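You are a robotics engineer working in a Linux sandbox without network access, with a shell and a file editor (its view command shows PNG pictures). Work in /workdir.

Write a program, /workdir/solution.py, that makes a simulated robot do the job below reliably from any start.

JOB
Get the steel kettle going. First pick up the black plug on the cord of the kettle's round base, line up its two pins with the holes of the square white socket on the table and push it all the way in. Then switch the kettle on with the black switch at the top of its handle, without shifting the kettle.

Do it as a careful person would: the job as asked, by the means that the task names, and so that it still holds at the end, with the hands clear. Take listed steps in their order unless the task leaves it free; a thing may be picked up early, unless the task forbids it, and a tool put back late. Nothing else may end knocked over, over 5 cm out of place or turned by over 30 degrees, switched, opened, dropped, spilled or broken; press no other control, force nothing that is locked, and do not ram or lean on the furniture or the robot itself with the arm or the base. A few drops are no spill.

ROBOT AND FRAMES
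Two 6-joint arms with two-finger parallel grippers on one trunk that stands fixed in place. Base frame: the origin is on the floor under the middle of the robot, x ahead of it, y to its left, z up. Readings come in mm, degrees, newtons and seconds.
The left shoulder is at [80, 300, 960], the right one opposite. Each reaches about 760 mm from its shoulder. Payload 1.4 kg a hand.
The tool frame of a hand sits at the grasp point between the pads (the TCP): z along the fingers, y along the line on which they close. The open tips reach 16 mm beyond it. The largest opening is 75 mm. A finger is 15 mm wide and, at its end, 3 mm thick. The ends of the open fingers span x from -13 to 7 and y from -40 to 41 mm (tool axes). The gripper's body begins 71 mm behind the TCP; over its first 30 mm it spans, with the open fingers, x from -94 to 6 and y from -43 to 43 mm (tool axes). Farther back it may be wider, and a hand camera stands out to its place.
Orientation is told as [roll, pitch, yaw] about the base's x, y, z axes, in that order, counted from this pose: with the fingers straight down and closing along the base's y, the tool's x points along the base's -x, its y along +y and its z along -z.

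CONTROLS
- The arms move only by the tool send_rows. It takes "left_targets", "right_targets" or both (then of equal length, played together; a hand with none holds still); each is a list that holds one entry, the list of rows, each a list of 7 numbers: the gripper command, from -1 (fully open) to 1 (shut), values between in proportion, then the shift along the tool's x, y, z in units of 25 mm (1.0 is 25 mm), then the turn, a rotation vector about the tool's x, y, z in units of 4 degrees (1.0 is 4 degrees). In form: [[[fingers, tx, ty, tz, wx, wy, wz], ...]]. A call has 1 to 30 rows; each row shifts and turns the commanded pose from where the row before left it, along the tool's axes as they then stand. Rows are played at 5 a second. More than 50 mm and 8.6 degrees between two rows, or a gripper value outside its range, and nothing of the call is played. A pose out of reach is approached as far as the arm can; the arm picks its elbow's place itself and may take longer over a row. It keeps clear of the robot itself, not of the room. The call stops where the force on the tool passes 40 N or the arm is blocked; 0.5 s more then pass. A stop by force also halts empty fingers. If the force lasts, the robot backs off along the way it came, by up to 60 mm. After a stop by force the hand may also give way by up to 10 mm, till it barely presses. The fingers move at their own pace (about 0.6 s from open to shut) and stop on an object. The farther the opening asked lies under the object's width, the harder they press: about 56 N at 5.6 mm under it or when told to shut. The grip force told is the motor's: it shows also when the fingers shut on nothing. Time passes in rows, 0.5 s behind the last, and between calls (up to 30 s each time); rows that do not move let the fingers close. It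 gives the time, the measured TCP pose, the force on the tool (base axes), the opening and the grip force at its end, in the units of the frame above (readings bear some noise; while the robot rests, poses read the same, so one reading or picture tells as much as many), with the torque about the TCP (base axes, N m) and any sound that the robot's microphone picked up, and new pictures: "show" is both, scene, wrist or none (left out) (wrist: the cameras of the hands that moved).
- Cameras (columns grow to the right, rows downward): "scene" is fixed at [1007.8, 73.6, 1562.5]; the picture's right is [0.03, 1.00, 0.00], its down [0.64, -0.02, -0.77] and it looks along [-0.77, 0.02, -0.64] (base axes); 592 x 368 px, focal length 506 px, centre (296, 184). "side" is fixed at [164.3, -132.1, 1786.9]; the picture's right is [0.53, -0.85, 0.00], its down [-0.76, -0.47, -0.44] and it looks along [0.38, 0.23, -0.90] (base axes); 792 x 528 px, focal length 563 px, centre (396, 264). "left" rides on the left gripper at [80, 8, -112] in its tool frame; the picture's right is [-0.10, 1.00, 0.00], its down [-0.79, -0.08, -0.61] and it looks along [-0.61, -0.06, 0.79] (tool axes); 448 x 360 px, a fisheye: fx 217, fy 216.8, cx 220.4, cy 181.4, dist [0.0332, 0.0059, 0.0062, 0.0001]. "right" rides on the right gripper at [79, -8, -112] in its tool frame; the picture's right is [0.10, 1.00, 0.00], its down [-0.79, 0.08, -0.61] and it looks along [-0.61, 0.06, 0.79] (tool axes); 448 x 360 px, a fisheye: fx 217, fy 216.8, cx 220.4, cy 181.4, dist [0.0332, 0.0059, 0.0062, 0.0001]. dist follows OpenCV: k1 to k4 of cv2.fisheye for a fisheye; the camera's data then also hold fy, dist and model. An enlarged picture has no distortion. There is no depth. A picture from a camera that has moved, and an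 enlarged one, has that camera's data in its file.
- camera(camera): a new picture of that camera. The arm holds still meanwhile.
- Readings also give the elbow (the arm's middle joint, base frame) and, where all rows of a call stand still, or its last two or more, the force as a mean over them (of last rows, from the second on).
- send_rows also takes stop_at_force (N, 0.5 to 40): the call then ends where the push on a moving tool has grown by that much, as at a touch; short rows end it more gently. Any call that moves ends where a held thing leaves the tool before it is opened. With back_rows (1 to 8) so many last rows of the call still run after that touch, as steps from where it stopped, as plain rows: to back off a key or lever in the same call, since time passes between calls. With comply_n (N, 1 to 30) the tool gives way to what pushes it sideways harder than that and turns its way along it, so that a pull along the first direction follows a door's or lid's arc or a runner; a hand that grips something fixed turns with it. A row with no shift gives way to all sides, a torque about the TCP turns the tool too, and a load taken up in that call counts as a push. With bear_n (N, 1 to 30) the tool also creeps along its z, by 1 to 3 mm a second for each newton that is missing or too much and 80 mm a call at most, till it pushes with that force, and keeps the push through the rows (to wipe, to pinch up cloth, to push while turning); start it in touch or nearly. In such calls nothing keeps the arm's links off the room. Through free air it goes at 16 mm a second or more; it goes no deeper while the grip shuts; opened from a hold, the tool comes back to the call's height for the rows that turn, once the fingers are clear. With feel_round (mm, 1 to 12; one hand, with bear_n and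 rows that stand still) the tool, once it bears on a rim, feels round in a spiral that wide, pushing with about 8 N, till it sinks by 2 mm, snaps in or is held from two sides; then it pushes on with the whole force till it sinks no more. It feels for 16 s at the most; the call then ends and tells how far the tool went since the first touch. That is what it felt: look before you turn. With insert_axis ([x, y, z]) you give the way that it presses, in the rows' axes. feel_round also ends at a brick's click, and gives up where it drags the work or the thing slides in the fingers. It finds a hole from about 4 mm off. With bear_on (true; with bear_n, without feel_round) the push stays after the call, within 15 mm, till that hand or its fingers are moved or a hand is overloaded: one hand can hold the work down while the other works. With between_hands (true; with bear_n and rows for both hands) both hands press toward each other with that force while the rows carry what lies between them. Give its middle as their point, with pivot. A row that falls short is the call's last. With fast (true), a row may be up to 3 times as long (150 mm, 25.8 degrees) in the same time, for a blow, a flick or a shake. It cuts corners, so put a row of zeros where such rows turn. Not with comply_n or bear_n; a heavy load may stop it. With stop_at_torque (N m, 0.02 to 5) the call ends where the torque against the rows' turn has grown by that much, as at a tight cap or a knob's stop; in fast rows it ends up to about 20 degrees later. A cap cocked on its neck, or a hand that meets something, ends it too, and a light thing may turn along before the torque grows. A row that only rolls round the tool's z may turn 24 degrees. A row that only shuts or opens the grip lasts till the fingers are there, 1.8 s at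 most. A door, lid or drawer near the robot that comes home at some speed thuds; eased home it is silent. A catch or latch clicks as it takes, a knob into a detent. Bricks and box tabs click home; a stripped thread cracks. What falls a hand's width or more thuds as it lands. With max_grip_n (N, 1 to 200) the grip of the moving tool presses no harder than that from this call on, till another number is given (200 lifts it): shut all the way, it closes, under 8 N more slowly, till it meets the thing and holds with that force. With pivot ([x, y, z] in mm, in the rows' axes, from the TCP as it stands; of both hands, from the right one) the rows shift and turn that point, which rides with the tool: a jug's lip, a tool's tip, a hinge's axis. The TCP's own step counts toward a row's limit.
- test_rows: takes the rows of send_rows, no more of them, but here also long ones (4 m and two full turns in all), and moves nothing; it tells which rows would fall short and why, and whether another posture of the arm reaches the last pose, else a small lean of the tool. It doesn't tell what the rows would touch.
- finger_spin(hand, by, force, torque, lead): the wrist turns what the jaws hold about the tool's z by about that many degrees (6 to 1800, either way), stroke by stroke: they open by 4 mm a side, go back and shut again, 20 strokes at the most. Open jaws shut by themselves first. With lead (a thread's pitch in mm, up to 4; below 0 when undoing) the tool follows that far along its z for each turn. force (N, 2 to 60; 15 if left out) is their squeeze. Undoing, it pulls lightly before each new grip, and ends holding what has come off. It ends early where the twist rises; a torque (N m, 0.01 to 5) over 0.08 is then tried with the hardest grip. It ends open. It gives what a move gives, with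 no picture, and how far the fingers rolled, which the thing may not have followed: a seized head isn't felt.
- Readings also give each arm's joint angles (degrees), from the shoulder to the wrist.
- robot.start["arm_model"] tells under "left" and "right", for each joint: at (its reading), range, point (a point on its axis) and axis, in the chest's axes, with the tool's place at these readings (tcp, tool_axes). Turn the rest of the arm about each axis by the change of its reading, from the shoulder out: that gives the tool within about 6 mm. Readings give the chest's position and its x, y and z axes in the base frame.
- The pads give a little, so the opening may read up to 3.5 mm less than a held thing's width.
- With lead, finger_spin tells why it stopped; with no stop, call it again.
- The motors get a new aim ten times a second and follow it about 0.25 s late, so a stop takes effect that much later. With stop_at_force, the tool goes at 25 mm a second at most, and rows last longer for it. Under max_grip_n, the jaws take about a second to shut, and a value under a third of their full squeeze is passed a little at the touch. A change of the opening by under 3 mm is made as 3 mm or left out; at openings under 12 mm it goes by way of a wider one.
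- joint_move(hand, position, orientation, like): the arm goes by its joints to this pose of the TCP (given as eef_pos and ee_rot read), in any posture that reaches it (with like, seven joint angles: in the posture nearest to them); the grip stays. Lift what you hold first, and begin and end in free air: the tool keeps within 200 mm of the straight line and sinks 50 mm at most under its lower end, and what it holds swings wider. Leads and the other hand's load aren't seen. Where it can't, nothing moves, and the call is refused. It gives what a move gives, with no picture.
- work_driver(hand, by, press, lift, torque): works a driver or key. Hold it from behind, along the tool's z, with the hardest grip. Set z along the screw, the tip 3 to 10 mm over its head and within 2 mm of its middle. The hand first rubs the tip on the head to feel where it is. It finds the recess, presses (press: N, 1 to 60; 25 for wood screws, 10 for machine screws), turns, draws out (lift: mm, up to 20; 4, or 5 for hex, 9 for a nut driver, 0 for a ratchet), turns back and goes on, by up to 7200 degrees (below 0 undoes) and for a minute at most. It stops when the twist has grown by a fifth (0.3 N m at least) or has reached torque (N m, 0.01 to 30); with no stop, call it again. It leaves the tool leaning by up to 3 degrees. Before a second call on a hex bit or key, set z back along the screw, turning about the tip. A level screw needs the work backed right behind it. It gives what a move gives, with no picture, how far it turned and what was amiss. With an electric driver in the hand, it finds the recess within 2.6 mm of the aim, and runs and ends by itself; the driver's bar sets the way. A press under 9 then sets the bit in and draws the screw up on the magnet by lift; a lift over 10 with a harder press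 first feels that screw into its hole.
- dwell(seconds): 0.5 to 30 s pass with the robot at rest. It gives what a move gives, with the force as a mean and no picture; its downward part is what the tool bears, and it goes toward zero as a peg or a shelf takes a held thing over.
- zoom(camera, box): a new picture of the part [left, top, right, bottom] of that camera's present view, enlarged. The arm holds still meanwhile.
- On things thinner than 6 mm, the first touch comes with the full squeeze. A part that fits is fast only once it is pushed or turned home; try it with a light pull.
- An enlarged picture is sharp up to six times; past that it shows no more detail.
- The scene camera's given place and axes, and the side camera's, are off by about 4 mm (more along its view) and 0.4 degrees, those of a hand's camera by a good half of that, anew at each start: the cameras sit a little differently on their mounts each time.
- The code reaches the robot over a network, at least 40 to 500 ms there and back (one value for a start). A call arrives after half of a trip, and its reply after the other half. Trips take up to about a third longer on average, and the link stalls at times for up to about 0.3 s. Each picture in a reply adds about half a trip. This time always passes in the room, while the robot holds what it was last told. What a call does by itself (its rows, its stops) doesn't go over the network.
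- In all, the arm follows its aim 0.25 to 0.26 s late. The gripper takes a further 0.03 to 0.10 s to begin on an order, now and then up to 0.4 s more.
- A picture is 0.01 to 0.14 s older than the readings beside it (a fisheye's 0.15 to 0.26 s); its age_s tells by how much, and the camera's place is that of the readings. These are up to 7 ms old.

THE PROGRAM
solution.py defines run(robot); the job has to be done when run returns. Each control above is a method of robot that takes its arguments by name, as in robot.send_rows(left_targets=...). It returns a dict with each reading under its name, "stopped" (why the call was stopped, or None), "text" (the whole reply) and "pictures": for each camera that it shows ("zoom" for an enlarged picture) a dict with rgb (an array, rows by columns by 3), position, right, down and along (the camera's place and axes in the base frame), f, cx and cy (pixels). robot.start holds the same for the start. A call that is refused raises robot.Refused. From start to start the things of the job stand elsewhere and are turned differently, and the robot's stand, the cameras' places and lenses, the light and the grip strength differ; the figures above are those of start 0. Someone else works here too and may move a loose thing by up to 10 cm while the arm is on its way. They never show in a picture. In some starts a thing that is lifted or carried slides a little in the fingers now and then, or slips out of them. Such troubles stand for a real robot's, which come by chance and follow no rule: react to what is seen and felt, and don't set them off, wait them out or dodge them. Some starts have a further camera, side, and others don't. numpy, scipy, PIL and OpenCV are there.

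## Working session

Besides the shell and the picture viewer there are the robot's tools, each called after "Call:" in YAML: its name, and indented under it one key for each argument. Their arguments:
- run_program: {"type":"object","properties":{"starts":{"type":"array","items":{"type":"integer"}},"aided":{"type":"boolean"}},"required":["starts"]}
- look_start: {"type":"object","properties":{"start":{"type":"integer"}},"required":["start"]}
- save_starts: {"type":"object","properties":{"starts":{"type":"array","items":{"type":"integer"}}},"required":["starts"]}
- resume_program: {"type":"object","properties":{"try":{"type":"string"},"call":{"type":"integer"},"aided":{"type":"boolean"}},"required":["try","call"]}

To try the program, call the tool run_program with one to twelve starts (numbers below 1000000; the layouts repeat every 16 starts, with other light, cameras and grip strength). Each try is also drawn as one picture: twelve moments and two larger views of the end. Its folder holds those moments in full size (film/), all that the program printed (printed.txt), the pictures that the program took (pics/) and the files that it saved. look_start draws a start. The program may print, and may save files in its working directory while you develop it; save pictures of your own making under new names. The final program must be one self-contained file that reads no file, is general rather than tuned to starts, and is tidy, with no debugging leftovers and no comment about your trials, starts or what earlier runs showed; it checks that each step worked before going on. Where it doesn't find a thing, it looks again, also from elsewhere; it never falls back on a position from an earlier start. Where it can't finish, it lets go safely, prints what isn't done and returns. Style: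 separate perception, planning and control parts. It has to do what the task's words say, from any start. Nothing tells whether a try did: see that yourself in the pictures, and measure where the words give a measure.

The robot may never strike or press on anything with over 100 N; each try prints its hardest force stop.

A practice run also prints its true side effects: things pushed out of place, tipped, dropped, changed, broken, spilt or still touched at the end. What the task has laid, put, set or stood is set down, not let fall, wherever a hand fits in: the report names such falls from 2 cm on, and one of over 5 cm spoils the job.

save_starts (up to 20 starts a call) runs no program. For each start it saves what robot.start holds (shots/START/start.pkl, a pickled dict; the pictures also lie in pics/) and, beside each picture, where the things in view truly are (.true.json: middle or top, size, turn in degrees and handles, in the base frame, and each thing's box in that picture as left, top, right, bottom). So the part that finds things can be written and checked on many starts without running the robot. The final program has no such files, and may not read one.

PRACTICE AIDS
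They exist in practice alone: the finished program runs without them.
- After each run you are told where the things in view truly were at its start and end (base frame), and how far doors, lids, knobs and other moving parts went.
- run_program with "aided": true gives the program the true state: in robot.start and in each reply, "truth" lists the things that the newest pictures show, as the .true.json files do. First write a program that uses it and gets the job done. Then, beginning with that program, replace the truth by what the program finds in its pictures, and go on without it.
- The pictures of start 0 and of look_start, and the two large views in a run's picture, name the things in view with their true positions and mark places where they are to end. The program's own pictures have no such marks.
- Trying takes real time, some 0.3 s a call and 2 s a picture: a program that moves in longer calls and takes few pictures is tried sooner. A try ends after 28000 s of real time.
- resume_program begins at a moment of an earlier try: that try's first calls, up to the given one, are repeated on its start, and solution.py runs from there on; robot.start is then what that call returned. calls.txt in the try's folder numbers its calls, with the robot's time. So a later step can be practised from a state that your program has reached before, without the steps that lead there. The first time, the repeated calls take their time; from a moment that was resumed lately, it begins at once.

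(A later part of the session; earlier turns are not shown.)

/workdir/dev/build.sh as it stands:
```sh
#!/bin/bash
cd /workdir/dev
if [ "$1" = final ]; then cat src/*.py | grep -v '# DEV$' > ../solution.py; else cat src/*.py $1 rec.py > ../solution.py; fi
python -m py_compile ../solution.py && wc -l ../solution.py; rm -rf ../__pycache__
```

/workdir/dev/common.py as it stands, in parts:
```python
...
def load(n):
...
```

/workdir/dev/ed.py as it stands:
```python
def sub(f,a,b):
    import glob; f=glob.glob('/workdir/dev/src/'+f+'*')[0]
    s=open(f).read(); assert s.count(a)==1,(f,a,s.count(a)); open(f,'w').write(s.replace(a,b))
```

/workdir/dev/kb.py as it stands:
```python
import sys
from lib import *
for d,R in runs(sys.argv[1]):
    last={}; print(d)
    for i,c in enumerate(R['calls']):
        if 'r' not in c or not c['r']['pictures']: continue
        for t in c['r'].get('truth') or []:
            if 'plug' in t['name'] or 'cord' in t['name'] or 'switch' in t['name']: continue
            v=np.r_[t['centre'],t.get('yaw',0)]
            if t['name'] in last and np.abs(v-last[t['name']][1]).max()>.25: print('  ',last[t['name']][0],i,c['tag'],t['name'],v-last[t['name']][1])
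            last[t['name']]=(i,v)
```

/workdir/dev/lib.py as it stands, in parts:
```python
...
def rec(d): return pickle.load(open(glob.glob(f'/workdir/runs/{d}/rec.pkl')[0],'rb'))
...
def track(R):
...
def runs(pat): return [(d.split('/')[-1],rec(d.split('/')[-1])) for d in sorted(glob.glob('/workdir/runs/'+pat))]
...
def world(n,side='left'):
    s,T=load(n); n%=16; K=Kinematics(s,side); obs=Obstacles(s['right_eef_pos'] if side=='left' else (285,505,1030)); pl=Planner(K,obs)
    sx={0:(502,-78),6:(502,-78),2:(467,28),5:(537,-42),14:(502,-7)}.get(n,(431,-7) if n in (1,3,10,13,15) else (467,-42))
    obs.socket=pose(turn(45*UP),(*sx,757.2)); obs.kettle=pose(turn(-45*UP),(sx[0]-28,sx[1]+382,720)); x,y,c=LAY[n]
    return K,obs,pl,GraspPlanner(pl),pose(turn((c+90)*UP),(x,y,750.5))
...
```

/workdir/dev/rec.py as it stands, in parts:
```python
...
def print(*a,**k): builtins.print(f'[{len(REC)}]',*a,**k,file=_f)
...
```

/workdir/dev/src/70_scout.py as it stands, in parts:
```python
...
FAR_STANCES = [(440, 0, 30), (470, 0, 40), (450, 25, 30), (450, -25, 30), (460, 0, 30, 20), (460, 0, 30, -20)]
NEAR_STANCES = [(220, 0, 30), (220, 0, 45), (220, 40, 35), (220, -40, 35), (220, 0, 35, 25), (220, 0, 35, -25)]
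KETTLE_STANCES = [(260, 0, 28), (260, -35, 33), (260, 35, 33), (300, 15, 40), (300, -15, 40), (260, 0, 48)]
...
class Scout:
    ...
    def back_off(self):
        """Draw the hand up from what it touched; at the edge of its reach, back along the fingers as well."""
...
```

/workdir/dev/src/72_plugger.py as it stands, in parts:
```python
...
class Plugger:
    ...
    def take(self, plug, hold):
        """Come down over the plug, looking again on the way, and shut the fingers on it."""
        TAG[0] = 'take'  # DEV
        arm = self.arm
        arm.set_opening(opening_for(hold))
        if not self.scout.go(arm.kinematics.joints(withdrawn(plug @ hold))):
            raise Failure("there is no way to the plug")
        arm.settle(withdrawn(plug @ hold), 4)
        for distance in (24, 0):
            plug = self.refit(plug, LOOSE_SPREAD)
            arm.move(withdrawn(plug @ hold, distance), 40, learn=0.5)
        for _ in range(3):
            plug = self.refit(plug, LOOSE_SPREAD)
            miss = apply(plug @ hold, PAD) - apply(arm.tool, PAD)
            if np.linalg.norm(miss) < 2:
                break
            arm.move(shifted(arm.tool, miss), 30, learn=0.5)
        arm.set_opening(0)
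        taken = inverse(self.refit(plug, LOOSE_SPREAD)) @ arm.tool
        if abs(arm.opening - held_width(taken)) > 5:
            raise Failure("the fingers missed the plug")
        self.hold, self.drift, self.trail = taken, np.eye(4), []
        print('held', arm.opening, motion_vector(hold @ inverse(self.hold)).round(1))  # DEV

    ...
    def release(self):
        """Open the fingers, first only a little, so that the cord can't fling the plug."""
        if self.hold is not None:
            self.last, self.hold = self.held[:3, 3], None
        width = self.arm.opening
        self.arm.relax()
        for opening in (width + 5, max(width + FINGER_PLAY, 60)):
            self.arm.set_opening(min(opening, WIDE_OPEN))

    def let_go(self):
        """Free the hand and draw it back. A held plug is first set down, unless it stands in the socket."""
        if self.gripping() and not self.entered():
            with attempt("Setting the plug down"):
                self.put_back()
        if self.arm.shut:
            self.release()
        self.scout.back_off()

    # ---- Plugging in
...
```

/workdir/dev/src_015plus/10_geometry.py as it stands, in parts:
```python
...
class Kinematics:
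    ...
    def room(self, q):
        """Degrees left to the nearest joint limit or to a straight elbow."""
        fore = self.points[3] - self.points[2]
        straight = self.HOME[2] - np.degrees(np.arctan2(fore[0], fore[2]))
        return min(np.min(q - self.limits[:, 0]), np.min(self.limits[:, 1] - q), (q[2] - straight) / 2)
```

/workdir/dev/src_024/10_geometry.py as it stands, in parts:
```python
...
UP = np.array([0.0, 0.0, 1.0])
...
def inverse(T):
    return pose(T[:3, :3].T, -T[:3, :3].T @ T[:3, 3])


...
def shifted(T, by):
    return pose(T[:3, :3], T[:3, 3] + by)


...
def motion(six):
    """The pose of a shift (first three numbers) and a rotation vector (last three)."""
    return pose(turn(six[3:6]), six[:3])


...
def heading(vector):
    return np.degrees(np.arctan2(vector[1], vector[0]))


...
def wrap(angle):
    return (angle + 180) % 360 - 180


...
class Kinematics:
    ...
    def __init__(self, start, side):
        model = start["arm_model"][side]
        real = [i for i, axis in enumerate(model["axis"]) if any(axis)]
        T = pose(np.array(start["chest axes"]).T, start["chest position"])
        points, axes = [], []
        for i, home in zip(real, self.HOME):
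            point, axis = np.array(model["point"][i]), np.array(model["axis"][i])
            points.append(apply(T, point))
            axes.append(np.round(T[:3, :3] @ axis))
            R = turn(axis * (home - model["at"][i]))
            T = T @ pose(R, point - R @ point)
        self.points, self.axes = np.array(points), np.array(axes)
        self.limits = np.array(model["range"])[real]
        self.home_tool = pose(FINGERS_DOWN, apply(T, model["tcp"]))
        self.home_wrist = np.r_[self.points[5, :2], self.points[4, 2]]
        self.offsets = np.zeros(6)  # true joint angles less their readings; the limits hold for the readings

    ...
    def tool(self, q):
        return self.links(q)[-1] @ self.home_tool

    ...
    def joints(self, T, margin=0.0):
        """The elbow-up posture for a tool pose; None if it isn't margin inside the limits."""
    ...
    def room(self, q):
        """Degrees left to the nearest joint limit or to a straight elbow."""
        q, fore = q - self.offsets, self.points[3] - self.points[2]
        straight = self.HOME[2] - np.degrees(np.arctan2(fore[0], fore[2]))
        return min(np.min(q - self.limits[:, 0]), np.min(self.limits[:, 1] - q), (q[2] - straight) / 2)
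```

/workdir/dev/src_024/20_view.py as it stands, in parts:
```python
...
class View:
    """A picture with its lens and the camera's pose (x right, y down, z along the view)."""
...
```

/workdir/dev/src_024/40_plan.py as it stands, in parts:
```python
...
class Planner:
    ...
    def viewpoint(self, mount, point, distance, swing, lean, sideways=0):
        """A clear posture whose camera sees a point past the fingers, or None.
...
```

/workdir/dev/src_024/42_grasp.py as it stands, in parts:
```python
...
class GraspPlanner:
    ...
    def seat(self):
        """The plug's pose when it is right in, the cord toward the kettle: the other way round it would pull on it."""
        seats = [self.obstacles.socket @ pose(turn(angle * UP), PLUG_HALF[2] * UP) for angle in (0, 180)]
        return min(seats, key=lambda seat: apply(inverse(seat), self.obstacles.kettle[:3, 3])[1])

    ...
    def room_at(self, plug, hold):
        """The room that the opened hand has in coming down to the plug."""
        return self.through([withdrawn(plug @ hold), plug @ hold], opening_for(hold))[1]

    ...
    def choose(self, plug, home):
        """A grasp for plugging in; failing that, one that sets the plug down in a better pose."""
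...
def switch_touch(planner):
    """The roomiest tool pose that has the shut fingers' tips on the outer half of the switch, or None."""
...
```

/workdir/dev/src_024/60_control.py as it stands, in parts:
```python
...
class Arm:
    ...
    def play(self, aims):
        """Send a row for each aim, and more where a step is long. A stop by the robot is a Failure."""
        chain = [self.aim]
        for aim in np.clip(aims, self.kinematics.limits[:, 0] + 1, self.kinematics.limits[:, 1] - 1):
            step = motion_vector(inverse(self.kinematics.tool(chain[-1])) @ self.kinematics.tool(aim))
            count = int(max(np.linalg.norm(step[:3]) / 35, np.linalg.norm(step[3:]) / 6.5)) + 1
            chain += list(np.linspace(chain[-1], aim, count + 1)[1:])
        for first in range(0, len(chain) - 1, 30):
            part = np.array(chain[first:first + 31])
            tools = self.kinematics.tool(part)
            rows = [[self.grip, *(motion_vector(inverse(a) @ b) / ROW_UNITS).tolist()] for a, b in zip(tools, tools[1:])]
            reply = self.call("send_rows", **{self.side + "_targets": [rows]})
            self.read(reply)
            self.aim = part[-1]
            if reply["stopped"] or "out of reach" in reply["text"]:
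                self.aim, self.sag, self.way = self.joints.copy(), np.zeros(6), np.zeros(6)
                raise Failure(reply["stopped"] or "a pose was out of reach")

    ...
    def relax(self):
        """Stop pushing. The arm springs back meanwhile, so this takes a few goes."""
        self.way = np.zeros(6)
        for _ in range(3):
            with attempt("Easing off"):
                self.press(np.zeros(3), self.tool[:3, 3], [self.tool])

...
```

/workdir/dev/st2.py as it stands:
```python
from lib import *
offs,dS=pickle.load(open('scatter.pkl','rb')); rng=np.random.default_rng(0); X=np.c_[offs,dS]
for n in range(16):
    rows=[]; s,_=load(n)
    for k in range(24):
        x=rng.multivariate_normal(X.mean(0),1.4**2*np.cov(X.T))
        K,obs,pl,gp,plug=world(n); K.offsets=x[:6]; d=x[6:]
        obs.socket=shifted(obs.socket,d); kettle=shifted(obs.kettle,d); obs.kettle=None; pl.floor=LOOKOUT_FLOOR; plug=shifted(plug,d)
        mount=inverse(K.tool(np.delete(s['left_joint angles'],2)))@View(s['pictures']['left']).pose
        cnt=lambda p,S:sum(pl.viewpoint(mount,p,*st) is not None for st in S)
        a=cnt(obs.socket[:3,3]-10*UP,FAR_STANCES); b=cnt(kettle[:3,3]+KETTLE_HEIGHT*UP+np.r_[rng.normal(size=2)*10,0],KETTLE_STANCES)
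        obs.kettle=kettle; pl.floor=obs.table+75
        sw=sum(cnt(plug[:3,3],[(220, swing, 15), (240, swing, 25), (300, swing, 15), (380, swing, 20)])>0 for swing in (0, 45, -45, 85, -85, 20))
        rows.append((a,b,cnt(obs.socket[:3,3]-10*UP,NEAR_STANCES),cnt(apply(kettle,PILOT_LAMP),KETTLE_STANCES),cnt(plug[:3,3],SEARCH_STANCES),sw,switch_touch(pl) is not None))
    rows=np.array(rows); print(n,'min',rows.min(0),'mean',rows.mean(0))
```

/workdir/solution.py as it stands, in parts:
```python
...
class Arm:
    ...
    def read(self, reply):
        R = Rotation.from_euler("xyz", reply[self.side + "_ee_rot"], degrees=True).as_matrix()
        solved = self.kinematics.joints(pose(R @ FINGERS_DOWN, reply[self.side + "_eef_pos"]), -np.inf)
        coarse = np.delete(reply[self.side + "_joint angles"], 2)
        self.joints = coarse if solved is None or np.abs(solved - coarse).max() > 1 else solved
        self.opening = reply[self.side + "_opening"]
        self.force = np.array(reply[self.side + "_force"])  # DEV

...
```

```bash
cd /workdir/dev && python sm.py '026_*'; for d in ../runs/026_*; do grep -oE '\] push [0-9]+ *[a-z]*' $d/log.txt | cut -c8- | tr '\n' ','; echo; done
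```

```text
026_start261 | cal 7 | cal 10 | cand T v0.83 v0.94 | [44]G -180 lean 24 tilt 2 cord 12 | held 35.2 | carried 54 | cand T v0.94 v0.87 | [82]G 0 lean 27 tilt 2 cord 55 | held 35.2 | [97]X stopped in row 7 (left hand): the held thing left the tool; the commanded pose is now the measured one. | cand T v0.92 v0.9 | [118]G 0 lean 27 tilt 1 cord 46 | held 35.2 | carried 136 | pecks 1 | push 20 snap sight [-0.1 0.8 -19.5] [0.5 0.5 -0. ] | [157]Backing off broke off: a pose was out of reach. | inspect 0.96 [0. 0. 0.3] | [162]A first try broke off: stopped in row 19 (left hand): the arm was blocked; the commanded pose is now the measu | land [1.8 0.3 0.2] | press 9 | [201]DONE | cpu 32.449617942
026_start286 | cal 6 | cal 9 | cand T v0.92 v0.9 | [42]G -180 lean 24 tilt 1 cord -20 | held 35.2 | carried 8 | cand T v0.92 v0.92 | [80]G 48 lean 27 tilt 1 cord 13 | held 52.9 | carried 135 | pecks 1 | push 24 snap sight [0.9 -0.3 -18.5] [-0.4 -0.6 0.4] | inspect 0.86 [0. -0. 0.8] | land [0.7 -0.9 0.4] | press 9 | [165]DONE | cpu 21.332199624
026_start318 | cal 6 | cal 9 | cand T v0.92 v0.91 | [42]G -180 lean 24 tilt 0 cord -20 | held 35.4 | carried 8 | cand T v0.91 v0.89 | [76]G 48 lean 27 tilt 0 cord 12 | held 52.8 | carried 135 | pecks 5 | push 28 snap sight [0.4 0.5 -19.1] [0.4 -0.6 -0.3] | inspect 0.91 [-0.3 0.4 0.1] | land [2. 0.2 -0.3] | press 7 | [180]DONE | cpu 20.882238422
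026_start366 | cal 5 | cal 8 | cand T v0.9 v0.92 | [40]G -180 lean 24 tilt 1 cord -20 | held 35.3 | carried 8 | cand T v0.92 v0.92 | [77]G 48 lean 27 tilt 1 cord 12 | held 53.2 | carried 135 | pecks 3 | push 24 snap sight [0.3 0.1 -18.7] [0.6 0.7 0. ] | inspect 0.93 [-0. 0.3 0.1] | land [0.3 -0. 1.1] | press 11 | [165]DONE | cpu 19.624795033999998
026_start382 | cal 5 | cal 8 | cand T v0.95 v0.91 | [40]G -180 lean 24 tilt 0 cord -20 | held 35.2 | carried 8 | cand T v0.93 v0.94 | [76]G 48 lean 27 tilt 1 cord 11 | held 53.1 | carried 135 | pecks 1 | push 24 snap sight [0.1 0.5 -18.9] [0.3 -0.1 0.1] | inspect 0.84 [-0.1 0.2 0.3] | land [0.6 -0. 0.3] | press 9 | [164]DONE | cpu 22.165968065
6 ,9 ,12 ,16 ,20 snap,
6 ,9 ,12 ,16 ,20 ,24 ,0 ,24 snap,
6 ,9 ,12 ,16 ,20 ,24 ,0 ,24 ,28 ,0 ,28 snap,
6 ,9 ,12 ,16 ,20 ,24 snap,
6 ,9 ,12 ,16 ,20 ,24 ,0 ,24 snap,
```

```bash
cd /workdir/dev && python - <<'E'
from lib import *
R=rec('026_start261'); print(R['extra']['offsets'])
K,L=track(R); A={i:(a,q) for i,t,a,q in L}
for i in range(149,166):
    c=R['calls'][i]
    if c['name']=='send_rows':
        r=c['r']; print(i,c['who'][-5:-1],len(c['kw']['left_targets'][0]),r['left_eef_pos'],r['left_force'],'q',A[i][1].round(1),'aim',None if A[i][0] is None else A[i][0].round(1))
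        for l in r['text'].splitlines():
            if not l.startswith(('left_','right_','time_s','chest','taken')): print('     ',l[:400])
E
python kb.py '026_start261'
```

```text
[ 0.01 -0.35  0.67 -1.66  4.09 -1.67]
149 ['release', 'relax', 'press', 'play'] 5 [535.4, -35.7, 779.7] [3.4, -0.5, 0.1] q [33.6 78.1 24.9 54.5 82.2 -7.6] aim [33.8 75.3 30.  50.3 81.9 -7.7]
      left joints allow a turn about the tool's z of: [110.0, -130.0]
150 ['release', 'relax', 'press', 'play'] 5 [535.5, -35.3, 779.2] [-8.6, 6.6, -0.7] q [33.5 79.7 21.7 56.5 82.  -7.7] aim [33.8 77.5 25.4 53.2 82.  -7.7]
      left joints allow a turn about the tool's z of: [110.0, -130.0]
151 ['let_go', 'release', 'set_opening', 'play'] 3 [542.6, -40.7, 789.4] [1.2, 0.1, 0.1] q [33.6 80.5 18.3 56.9 82.1 -7.6] aim [33.8 77.5 25.4 53.2 82.  -7.7]
      left joints allow a turn about the tool's z of: [110.0, -130.0]
152 ['let_go', 'release', 'set_opening', 'play'] 3 [543.0, -41.1, 790.4] [-3.4, 2.0, 0.8] q [33.6 80.5 18.1 56.9 82.1 -7.6] aim [33.8 77.5 25.4 53.2 82.  -7.7]
      left joints allow a turn about the tool's z of: [110.0, -130.0]
153 ['back_off', 'relax', 'press', 'play'] 5 [550.1, -47.5, 805.7] [-1.2, 0.3, 2.2] q [33.6 80.6 15.1 57.2 81.9 -7.6] aim [33.8 79.8 18.6 55.6 81.9 -7.6]
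      left joints allow a turn about the tool's z of: [110.0, 0.0]
154 ['back_off', 'relax', 'press', 'play'] 5 [554.0, -51.3, 813.4] [0.7, 0.9, 1.2] q [33.8 80.3 14.3 56.7 81.9 -7.5] aim [33.8 80.  15.5 55.9 81.7 -7.7]
      left joints allow a turn about the tool's z of: [110.0, 0.0]
155 ['back_off', 'relax', 'press', 'play'] 5 [555.4, -53.6, 817.9] [0.4, 1.5, -0.1] q [33.8 79.9 14.3 56.3 81.9 -7.4] aim [34.  79.7 14.7 55.4 81.7 -7.6]
      left joints allow a turn about the tool's z of: [110.0, 0.0]
156 ['let_go', 'back_off', 'follow', 'play'] 9 [555.4, -53.6, 817.8] [-0.4, 0.7, -0.5] q [33.8 80.  14.3 56.3 81.9 -7.4] aim [33.8 66.  29.7 53.1 81.4 -7.8]
      left hand out of reach, approached as far as the arm can: row 1 (row 1: the arm is stretched; short by 14.0 mm and 1.0 degrees)
      left joints allow a turn about the tool's z of: [110.0, -120.0]
157 ['let_go', 'back_off', 'follow', 'play'] 8 [538.3, -40.4, 838.3] [13.3, -8.1, 1.8] q [33.6 81.9  4.4 67.9 81.5 -7.6] aim [33.3 56.6 37.8 53.8 80.9 -8.3]
      left joints allow a turn about the tool's z of: [110.0, -130.0]
158 ['close_ups', 'go', 'follow', 'play'] 4 [549.1, -42.6, 876.5] [11.8, -7.8, 2.5] q [33.6 78.2  4.3 67.1 84.4 -1.1] aim [33.4 42.5 56.8 41.7 85.7  1.3]
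      left joints allow a turn about the tool's z of: [120.0, -120.0]
160 ['run', 'switch_on', 'set_opening', 'play'] 3 [549.1, -42.6, 876.5] [12.6, -7.9, 1.9] q [33.6 78.2  4.3 67.1 84.4 -1.1] aim [33.4 42.5 56.8 41.7 85.7  1.3]
      left joints allow a turn about the tool's z of: [120.0, -120.0]
161 ['close_ups', 'go', 'follow', 'play'] 19 [565.2, 340.1, 1066.3] [5.3, 0.0, 6.1] q [-5.9 52.7  8.1 86.6 86.8  3.5] aim [-5.9 47.1 19.5 80.8 86.8  3.5]
      left joints allow a turn about the tool's z of: [10.0, -10.0]
      stops so far: 1
      stopped in row 19 (left hand): the arm was blocked; the commanded pose is now the measured one
162 ['close_ups', 'go', 'follow', 'play'] 6 [460.6, 337.4, 1072.5] [7.6, 0.5, 6.6] q [-7.3 16.6 65.7 70.1 85.6  1.5] aim [-7.3 16.5 66.  70.2 85.4  1.1]
      left joints allow a turn about the tool's z of: [120.0, -120.0]
      stops so far: 1
164 ['close_ups', 'go', 'follow', 'play'] 8 [455.5, 373.0, 1059.1] [-1.7, -1.3, -0.2] q [-17.7  18.6  66.7  73.   63.  -39.5] aim [-17.7  19.4  66.3  73.3  62.8 -39.5]
      left joints allow a turn about the tool's z of: [80.0, -160.0]
      stops so far: 1
026_start261
   132 135 peck steel kettle [1. 0. 0. 0.]
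   193 200 lamp steel kettle [-1.  0.  0.  0.]
```

```bash
cd /workdir/dev && python - <<'E'
from ed import *
sub('10','''        """Degrees left to the nearest joint limit or to a straight elbow."""
        q, fore = q - self.offsets, self.points[3] - self.points[2]
        straight = self.HOME[2] - np.degrees(np.arctan2(fore[0], fore[2]))
        return min(np.min(q - self.limits[:, 0]), np.min(self.limits[:, 1] - q), (q[2] - straight) / 2)
''','''        """Degrees left to the nearest joint limit, or to the end of the reach, where a degree buys little."""
        q = q - self.offsets
        return min(np.min(q - self.limits[:, 0]), np.min(self.limits[:, 1] - q), (q[2] - self.straight_elbow - 8) / 2.5)

    def within_limits(self, joints):
        """The nearest readings that keep off the limits, and off a straight elbow, which could flip over."""
        bend = max(self.straight_elbow + 12 - joints[2], 0)
        bent = joints + bend * np.array([0, -0.5, 1, -0.5, 0, 0])
        return np.clip(bent, self.limits[:, 0] + 1, self.limits[:, 1] - 1)
''')
sub('10','''        self.offsets = np.zeros(6)  #''','''        fore = self.points[3] - self.points[2]
        self.straight_elbow = self.HOME[2] - np.degrees(np.arctan2(fore[0], fore[2]))
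        self.offsets = np.zeros(6)  #''')
sub('60','for aim in np.clip(aims, self.kinematics.limits[:, 0] + 1, self.kinematics.limits[:, 1] - 1):','for aim in map(self.kinematics.within_limits, aims):')
sub('70','''        arm = self.arm
        arm.relax()
''','''        arm = self.arm
''')
sub('74','''            self.scout.back_off()
''','''            self.arm.relax()
            self.scout.back_off()
''')
E
cat feas.py; python st2.py | cut -c1-40; python feas.py 6 2>&1 | cut -c1-200; python - <<'E'
from lib import *
K=world(0)[0]; print(K.straight_elbow,K.axes.sum(1))
out=[]
for d,R in runs('02[3-6]_*'):
    m=min((c['r']['left_joint angles'][3],c['tag']) for c in R['calls'] if c['name']=='send_rows' and 'r' in c)
    if m[0]<42: out.append(f"{d[9:]}(L{int(d[9:])%16}):{m[0]:.0f}{m[1]}")
print(*out)
E
```

```text
from lib import *
import sys,time
rng=np.random.default_rng(1)
L=[int(a) for a in sys.argv[2:]] or range(16)
for n in L:
    out=[]; t=time.time()
    for k in range(int(sys.argv[1])):
        K,obs,pl,gp,P=world(n)
        K.offsets=rng.uniform(-1,1,6)*np.array([.5,2.5,3,5.5,3,3])
        P=P@motion(rng.normal(size=6)*(4,4,1,1.5,1.5,2)); obs.kettle=obs.kettle@motion(rng.normal(size=6)*(2,2,0,0,0,2))
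        g=gp.choose(P,P)
        if g is None: out.append('NONE'); continue
        out.append(f"{round(wrap(heading(g.hold[:3,1])-180))}/{round(np.degrees(np.arcsin(-g.hold[2,0])))}:{gp.room_at(P,g.hold):.0f}"+('' if g.rest is None else f' R{np.linalg.norm((g.rest-P)[:2,3]):.0f}'))
    print(n,' '.join(out),round((time.time()-t)/int(sys.argv[1]),1),flush=True)
0 min [3 6 3 6 6 5 1] mean [4.88 6.   3.
1 min [3 6 3 6 6 6 1] mean [4.96 6.   3.
2 min [3 6 3 6 6 6 1] mean [4.67 6.   3.
3 min [3 6 3 6 6 6 1] mean [4.75 6.   3.
4 min [3 6 3 6 6 6 1] mean [4.75 6.   3.
5 min [3 6 3 6 6 6 1] mean [5.29 6.   3.
6 min [3 6 3 6 3 4 1] mean [5.25 6.   3.
7 min [3 6 3 6 6 5 1] mean [4.08 6.   3.
8 min [3 6 3 6 6 6 1] mean [4.21 6.   3.
9 min [3 6 3 6 6 5 1] mean [4.58 6.   3.
10 min [3 6 3 6 6 6 1] mean [4.79 6.   3
11 min [3 6 3 6 6 5 1] mean [4.54 6.   3
12 min [3 6 3 6 6 6 1] mean [5.17 6.   3
13 min [3 6 3 6 6 6 1] mean [4.04 6.   3
14 min [3 6 3 6 6 6 1] mean [4.92 6.   3
15 min [3 6 3 6 6 6 1] mean [5.08 6.   3
0 -48/36:10 -48/36:15 -48/36:17 -48/36:15 -48/36:19 -48/33:8 0.7
1 0/6:9 0/6:14 0/6:14 0/6:10 0/6:14 0/6:15 0.7
2 0/24:34 0/24:33 0/24:34 0/24:34 0/24:34 0/24:33 0.7
3 -90/24:24 -90/24:31 -90/24:25 -90/24:22 -90/24:15 -90/24:27 0.6
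4 -48/24:21 -48/24:25 -48/24:25 -48/24:21 -48/24:15 -48/24:19 0.6
5 -180/24:35 R90 -180/24:34 R90 -180/24:35 R150 -180/24:32 R90 -180/24:34 R120 -180/24:33 R150 4.0
6 55/36:7 48/39:7 -180/9:16 R0 55/33:7 48/39:7 48/30:8 1.0
7 0/24:7 0/15:5 0/24:16 0/24:6 0/15:10 0/15:10 0.7
8 0/21:13 0/24:9 0/21:9 0/18:13 0/18:14 0/21:17 0.7
9 0/39:18 0/39:18 0/33:17 0/33:15 0/30:17 0/36:14 0.7
10 0/24:14 0/27:13 0/24:16 0/27:12 0/30:13 0/24:22 0.8
11 0/39:18 0/33:18 0/33:16 0/30:13 0/36:17 0/36:14 0.7
12 0/24:26 0/24:19 0/24:17 0/24:19 0/24:18 0/24:23 0.6
13 0/24:33 0/24:35 0/24:32 0/24:31 0/24:33 0/24:33 0.7
14 -180/24:35 R60 -180/24:33 R60 -180/24:35 R60 -180/24:34 R90 -180/24:34 R60 -180/24:35 R60 2.7
15 90/24:20 90/24:23 90/24:19 90/24:31 90/24:20 90/24:22 0.6
13.752041628059445 [-1.  1.  1.  1.  1.  1.]
240(L0):32carry 241(L1):36push 245(L5):32carry 246(L6):27carry 261(L5):4free 318(L14):33push 366(L14):36push
```

```bash
cd /workdir/dev && cat > feas.py <<'E'
from lib import *
import sys,time
rng=np.random.default_rng(1); offs,dS=pickle.load(open('scatter.pkl','rb')); X=np.c_[offs,dS]
L=[int(a) for a in sys.argv[2:]] or range(16)
for n in L:
    out=[]; t=time.time()
    for k in range(int(sys.argv[1])):
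        K,obs,pl,gp,P=world(n); x=rng.multivariate_normal(X.mean(0),1.2**2*np.cov(X.T)); K.offsets=x[:6]
        P,obs.kettle,obs.socket=(shifted(T,x[6:]) for T in (P,obs.kettle,obs.socket))
        P=H=P@motion(rng.normal(size=6)*(3,3,1,1.5,1.5,2)); obs.kettle=obs.kettle@motion(rng.normal(size=6)*(2,2,0,0,0,2)); s=[]
        for _ in range(3):
            g=gp.choose(P,H)
            if g is None: s.append('NONE'); break
            s.append(f"{round(wrap(heading(g.hold[:3,1])-180))}/{round(np.degrees(np.arcsin(-g.hold[2,0])))}"+(f":{gp.room_at(P,g.hold):.0f}e{K.joints(gp.seat()@g.hold)[2]:.0f}" if g.rest is None else f'R{np.linalg.norm((g.rest-P)[:2,3]):.0f}'))
            if g.rest is None: break
            P=g.rest@motion(rng.normal(size=6)*(3,3,1,1.5,1.5,4))
        out.append('>'.join(s))
    print(n,' '.join(out),round((time.time()-t)/int(sys.argv[1]),1),flush=True)
E
(python feas.py 24 6 0 > f1.txt &  python feas.py 12 5 14 7 > f2.txt; wait); cat f1.txt f2.txt
```

```text
6 48/30:12e46 55/36:12e50 55/39:11e48 -180/18R0>0/36:23e68 48/39:10e63 48/30:10e41 48/30:7e39 55/36:10e39 -180/18R0>0/39:23e72 48/39:10e62 55/36:9e44 55/36:7e46 -180/18R0>0/36:25e69 48/39:9e63 -180/15R0>0/36:12e67 48/36:13e51 48/30:17e49 48/36:13e60 48/30:11e47 48/33:15e53 48/39:8e64 48/33:13e50 48/36:10e62 48/39:14e63 1.1
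0 -48/45:15e40 -48/33:8e43 -48/33:13e49 -55/45:7e41 -48/39:9e45 -48/39:16e49 -55/45:9e40 -48/39:14e50 -48/45:17e49 -48/36:9e47 -55/42:8e41 -48/36:13e43 -48/36:10e47 -48/42:8e45 -180/24R150>48/33:6e43 -180/21R150>55/39:10e39 -48/36:15e43 -180/24R150>55/39:8e44 -48/36:11e48 -55/36:13e40 -48/36:9e40 -180/24R150>-180/27R76>-48/48:32e54 -48/27:9e44 -48/51:17e48 1.6
5 -180/24R120>0/36:24e72 -180/24R150>0/36:17e68 -180/24R120>0/36:20e70 -180/24R120>0/27:7e41 -180/24R120>0/33:19e70 -180/24R120>0/30:12e48 -180/24R90>0/27:9e43 -180/24R150>0/27:23e46 -180/24R120>0/30:16e52 -180/24R120>0/30:7e50 -180/24R150>48/42:21e65 -180/24R120>0/33:18e70 4.5
14 -180/24R90>48/27:33e62 -180/24R90>48/30:22e67 -180/24R60>55/24:15e57 -180/24R120>48/24:24e66 -90/3:13e42 -180/24R90>48/30:23e67 -180/24R120>48/27:23e67 -180/24R120>0/24:10e71 -180/24R60>48/27:17e65 -180/24R120>48/24:22e67 -180/24R90>48/30:29e67 -180/24R120>0/18:13e58 2.9
7 0/24:6e73 0/18:9e47 0/21:11e69 0/24:7e70 0/18:10e51 0/18:7e53 0/18:7e46 0/24:7e74 0/18:11e50 0/18:7e52 0/21:8e71 0/27:11e73 0.8
```

```bash
cd /workdir/dev && cat > ext.py <<'E'
from lib import *
import sys,time
rng=np.random.default_rng(1); offs,dS=pickle.load(open('scatter.pkl','rb')); X=np.c_[offs,dS]
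S=[(502,-78),(537,-42),(431,-7),(467,28),(537,-113),(573,-78),(396,28),(431,63),(502,63),(537,28),(431,-78),(396,-42)]
for sx in S[int(sys.argv[1])::2]:
    out=[]; st=[]
    for n in range(16):
        K,obs,pl,gp,P=world(n); x=rng.multivariate_normal(X.mean(0),np.cov(X.T)); K.offsets=x[:6]; d=x[6:]+np.r_[sx-obs.socket[:2,3],0]
        P,obs.kettle,obs.socket=(shifted(T,d) for T in (P,obs.kettle,obs.socket)); H=P; s,_=load(n); pl.floor=obs.table+75
        mount=inverse(K.tool(np.delete(s['left_joint angles'],2)))@View(s['pictures']['left']).pose
        cnt=lambda p,S:sum(pl.viewpoint(mount,p,*st) is not None for st in S)
        st.append((cnt(obs.socket[:3,3],FAR_STANCES),cnt(obs.socket[:3,3],NEAR_STANCES),cnt(obs.kettle[:3,3]+210*UP,KETTLE_STANCES),switch_touch(pl) is not None))
        r='-'
        for k in range(3):
            g=gp.choose(P,H)
            if g is None: r=f'N({H[0,3]:.0f},{H[1,3]:.0f})' if k==0 else 'n'; break
            if g.rest is None: r=str(k); break
            P=g.rest@motion(rng.normal(size=6)*(3,3,1,1.5,1.5,4))
        out.append(r)
    print(sx,' '.join(out),np.min(st,0),flush=True)
E
(python ext.py 0 > f1.txt &  python ext.py 1 > f2.txt; wait); cat f1.txt f2.txt
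```

```text
(502, -78) 0 0 0 1 0 1 0 0 0 0 0 0 0 0 1 1 [6 5 6 1]
(431, -7) 0 0 0 0 0 0 0 0 0 0 0 0 0 0 0 0 [6 6 6 1]
(537, -113) 1 0 0 1 1 - 1 0 0 0 0 0 0 0 1 1 [5 1 6 1]
(396, 28) 0 0 0 0 0 0 0 0 0 0 0 0 0 0 0 0 [6 6 6 1]
(502, 63) 0 0 0 0 0 0 0 0 0 0 0 0 0 0 0 0 [6 6 6 1]
(431, -78) 0 0 0 0 0 1 0 0 0 0 0 0 0 0 0 2 [6 5 6 1]
(537, -42) 0 0 0 1 0 1 0 0 0 0 0 0 0 0 1 1 [6 6 6 1]
(467, 28) 0 0 0 0 0 0 0 0 0 0 0 0 0 0 0 0 [6 6 6 1]
(573, -78) - 0 0 2 - 1 1 0 0 0 0 0 0 0 1 1 [3 1 6 1]
(431, 63) 0 0 0 0 0 0 0 0 0 0 0 0 0 0 0 0 [6 6 6 1]
(537, 28) 0 0 0 1 0 1 0 0 0 0 0 0 0 0 1 1 [6 6 6 1]
(396, -42) 0 0 0 0 0 0 0 0 0 0 0 0 0 0 0 0 [6 6 6 1]
```

```bash
cd /workdir/dev && ./build.sh final && cat > lint.py <<'E'
import ast,re,collections
src=open('/workdir/solution.py').read(); t=ast.parse(src)
words=collections.Counter(re.findall(r'[A-Za-z_]\w*',src))
defs=[n.name for n in ast.walk(t) if isinstance(n,(ast.FunctionDef,ast.ClassDef))]
loads=collections.Counter([n.id for n in ast.walk(t) if isinstance(n,ast.Name) and isinstance(n.ctx,ast.Load)]+[n.attr for n in ast.walk(t) if isinstance(n,ast.Attribute) and isinstance(n.ctx,ast.Load)])
stores={n.id for n in ast.walk(t) if isinstance(n,ast.Name) and isinstance(n.ctx,ast.Store)}|{n.attr for n in ast.walk(t) if isinstance(n,ast.Attribute) and isinstance(n.ctx,ast.Store)}
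print('unused',[d for d in list(stores)+defs if not loads[d] and not d.startswith('_')])
for f in ast.walk(t):
    if isinstance(f,ast.FunctionDef):
        L={n.id for n in ast.walk(f) if isinstance(n,ast.Name) and isinstance(n.ctx,ast.Load)}
        S={n.id for n in ast.walk(f) if isinstance(n,ast.Name) and isinstance(n.ctx,ast.Store)}|{a.arg for a in f.args.args}
        u=[s for s in S-L if s not in('_','self')]
        if u: print(f.name,u)
import builtins
top=set(dir(builtins))|stores|set(defs)|{a.arg for a in ast.walk(t) if isinstance(a,ast.arg)}|{(a.asname or a.name) for n in ast.walk(t) if isinstance(n,(ast.Import,ast.ImportFrom)) for a in n.names}|{'failure','refusal'}
print('undefined',{n.id for n in ast.walk(t) if isinstance(n,ast.Name)}-top)
for i,l in enumerate(src.splitlines(),1):
    if len(l)>120 or 'print(' in l or l!=l.rstrip(): print(i,len(l),l.strip()[:150])
E
python lint.py
```

```text
1718 ../solution.py
unused []
undefined set()
960 125 halfways = [start @ motion(np.r_[a * shift, b * s]) for s in spins for a, b in ((0.5, 0.5), (0.4, 0.15), (0.3, 0.7))]
1066 46 print(f"{step} broke off: {failure}.")
1132 121 rows = [[self.grip, *(motion_vector(inverse(a) @ b) / ROW_UNITS).tolist()] for a, b in zip(tools, tools[1:])]
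1713 61 print("The plug is in and the kettle's lamp is lit.")
1715 49 print(f"Not done: {undone} ({failure}).")
```

```bash
cd /workdir/dev && ls && ls src && wc -l src/*.py && cat build.sh && awk 'length>120{print FILENAME":"FNR": "$0}' src/*.py
```

```text
base0.py
build.sh
cal0.pkl
common.py
e1.py
e2.py
e3.py
e4.py
e5.py
e6.py
ed.py
ev.py
ext.py
f1.txt
f2.txt
feas.py
fits.py
kb.py
kin0.py
kin1.py
lg.sh
lib.py
lint.py
lying.py
mkds.py
mock.py
rec.py
scatter.pkl
sheet.py
sm.py
sockfit0.py
src
src_015plus
src_020
src_024
st2.py
st3.py
stances.py
survey.py
t.py
t2.py
v1.py
v2.py
wrench.py
x1.py
x2.py
10_geometry.py
20_view.py
22_socket.py
24_calib.py
26_kettle.py
28_plug.py
40_plan.py
42_grasp.py
60_control.py
70_scout.py
72_plugger.py
74_switch.py
  162 src/10_geometry.py
  181 src/20_view.py
  116 src/22_socket.py
   48 src/24_calib.py
   54 src/26_kettle.py
  142 src/28_plug.py
  179 src/40_plan.py
  162 src/42_grasp.py
  178 src/60_control.py
  176 src/70_scout.py
  255 src/72_plugger.py
   99 src/74_switch.py
 1752 total
#!/bin/bash
cd /workdir/dev
if [ "$1" = final ]; then cat src/*.py | grep -v '# DEV$' > ../solution.py; else cat src/*.py $1 rec.py > ../solution.py; fi
python -m py_compile ../solution.py && wc -l ../solution.py; rm -rf ../__pycache__
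src/42_grasp.py:79:         halfways = [start @ motion(np.r_[a * shift, b * s]) for s in spins for a, b in ((0.5, 0.5), (0.4, 0.15), (0.3, 0.7))]
src/60_control.py:90:             rows = [[self.grip, *(motion_vector(inverse(a) @ b) / ROW_UNITS).tolist()] for a, b in zip(tools, tools[1:])]
src/70_scout.py:93:         print('calibrated', len(calibration.sightings), self.arm.kinematics.offsets, calibration.socket[:3, 3]); EXTRA.update(offsets=self.arm.kinematics.offsets, mount=calibration.mount, S=calibration.socket)  # DEV
src/72_plugger.py:57:         print('grasp yaw', round(wrap(heading(grasp.hold[:3, 1]) - 180)), 'lean', round(np.degrees(np.arcsin(-grasp.hold[2, 0]))), 'tilt', round(angle_between(plug[:3, 2], UP)), 'cord', round(heading(-plug[:3, 1])))  # DEV
src/72_plugger.py:117:         print('   sight', self.pins().round(1), turn_vector(self.offset[:3, :3]).round(1), 'F', self.arm.force.round())  # DEV
src/72_plugger.py:172:         print('carried', round(heading(-goal[:3, 1])), 'lean', round(angle_between(self.hold[:3, 2], -UP)), 'pad', apply(self.hold, PAD).round(1), self.arm.opening)  # DEV
```

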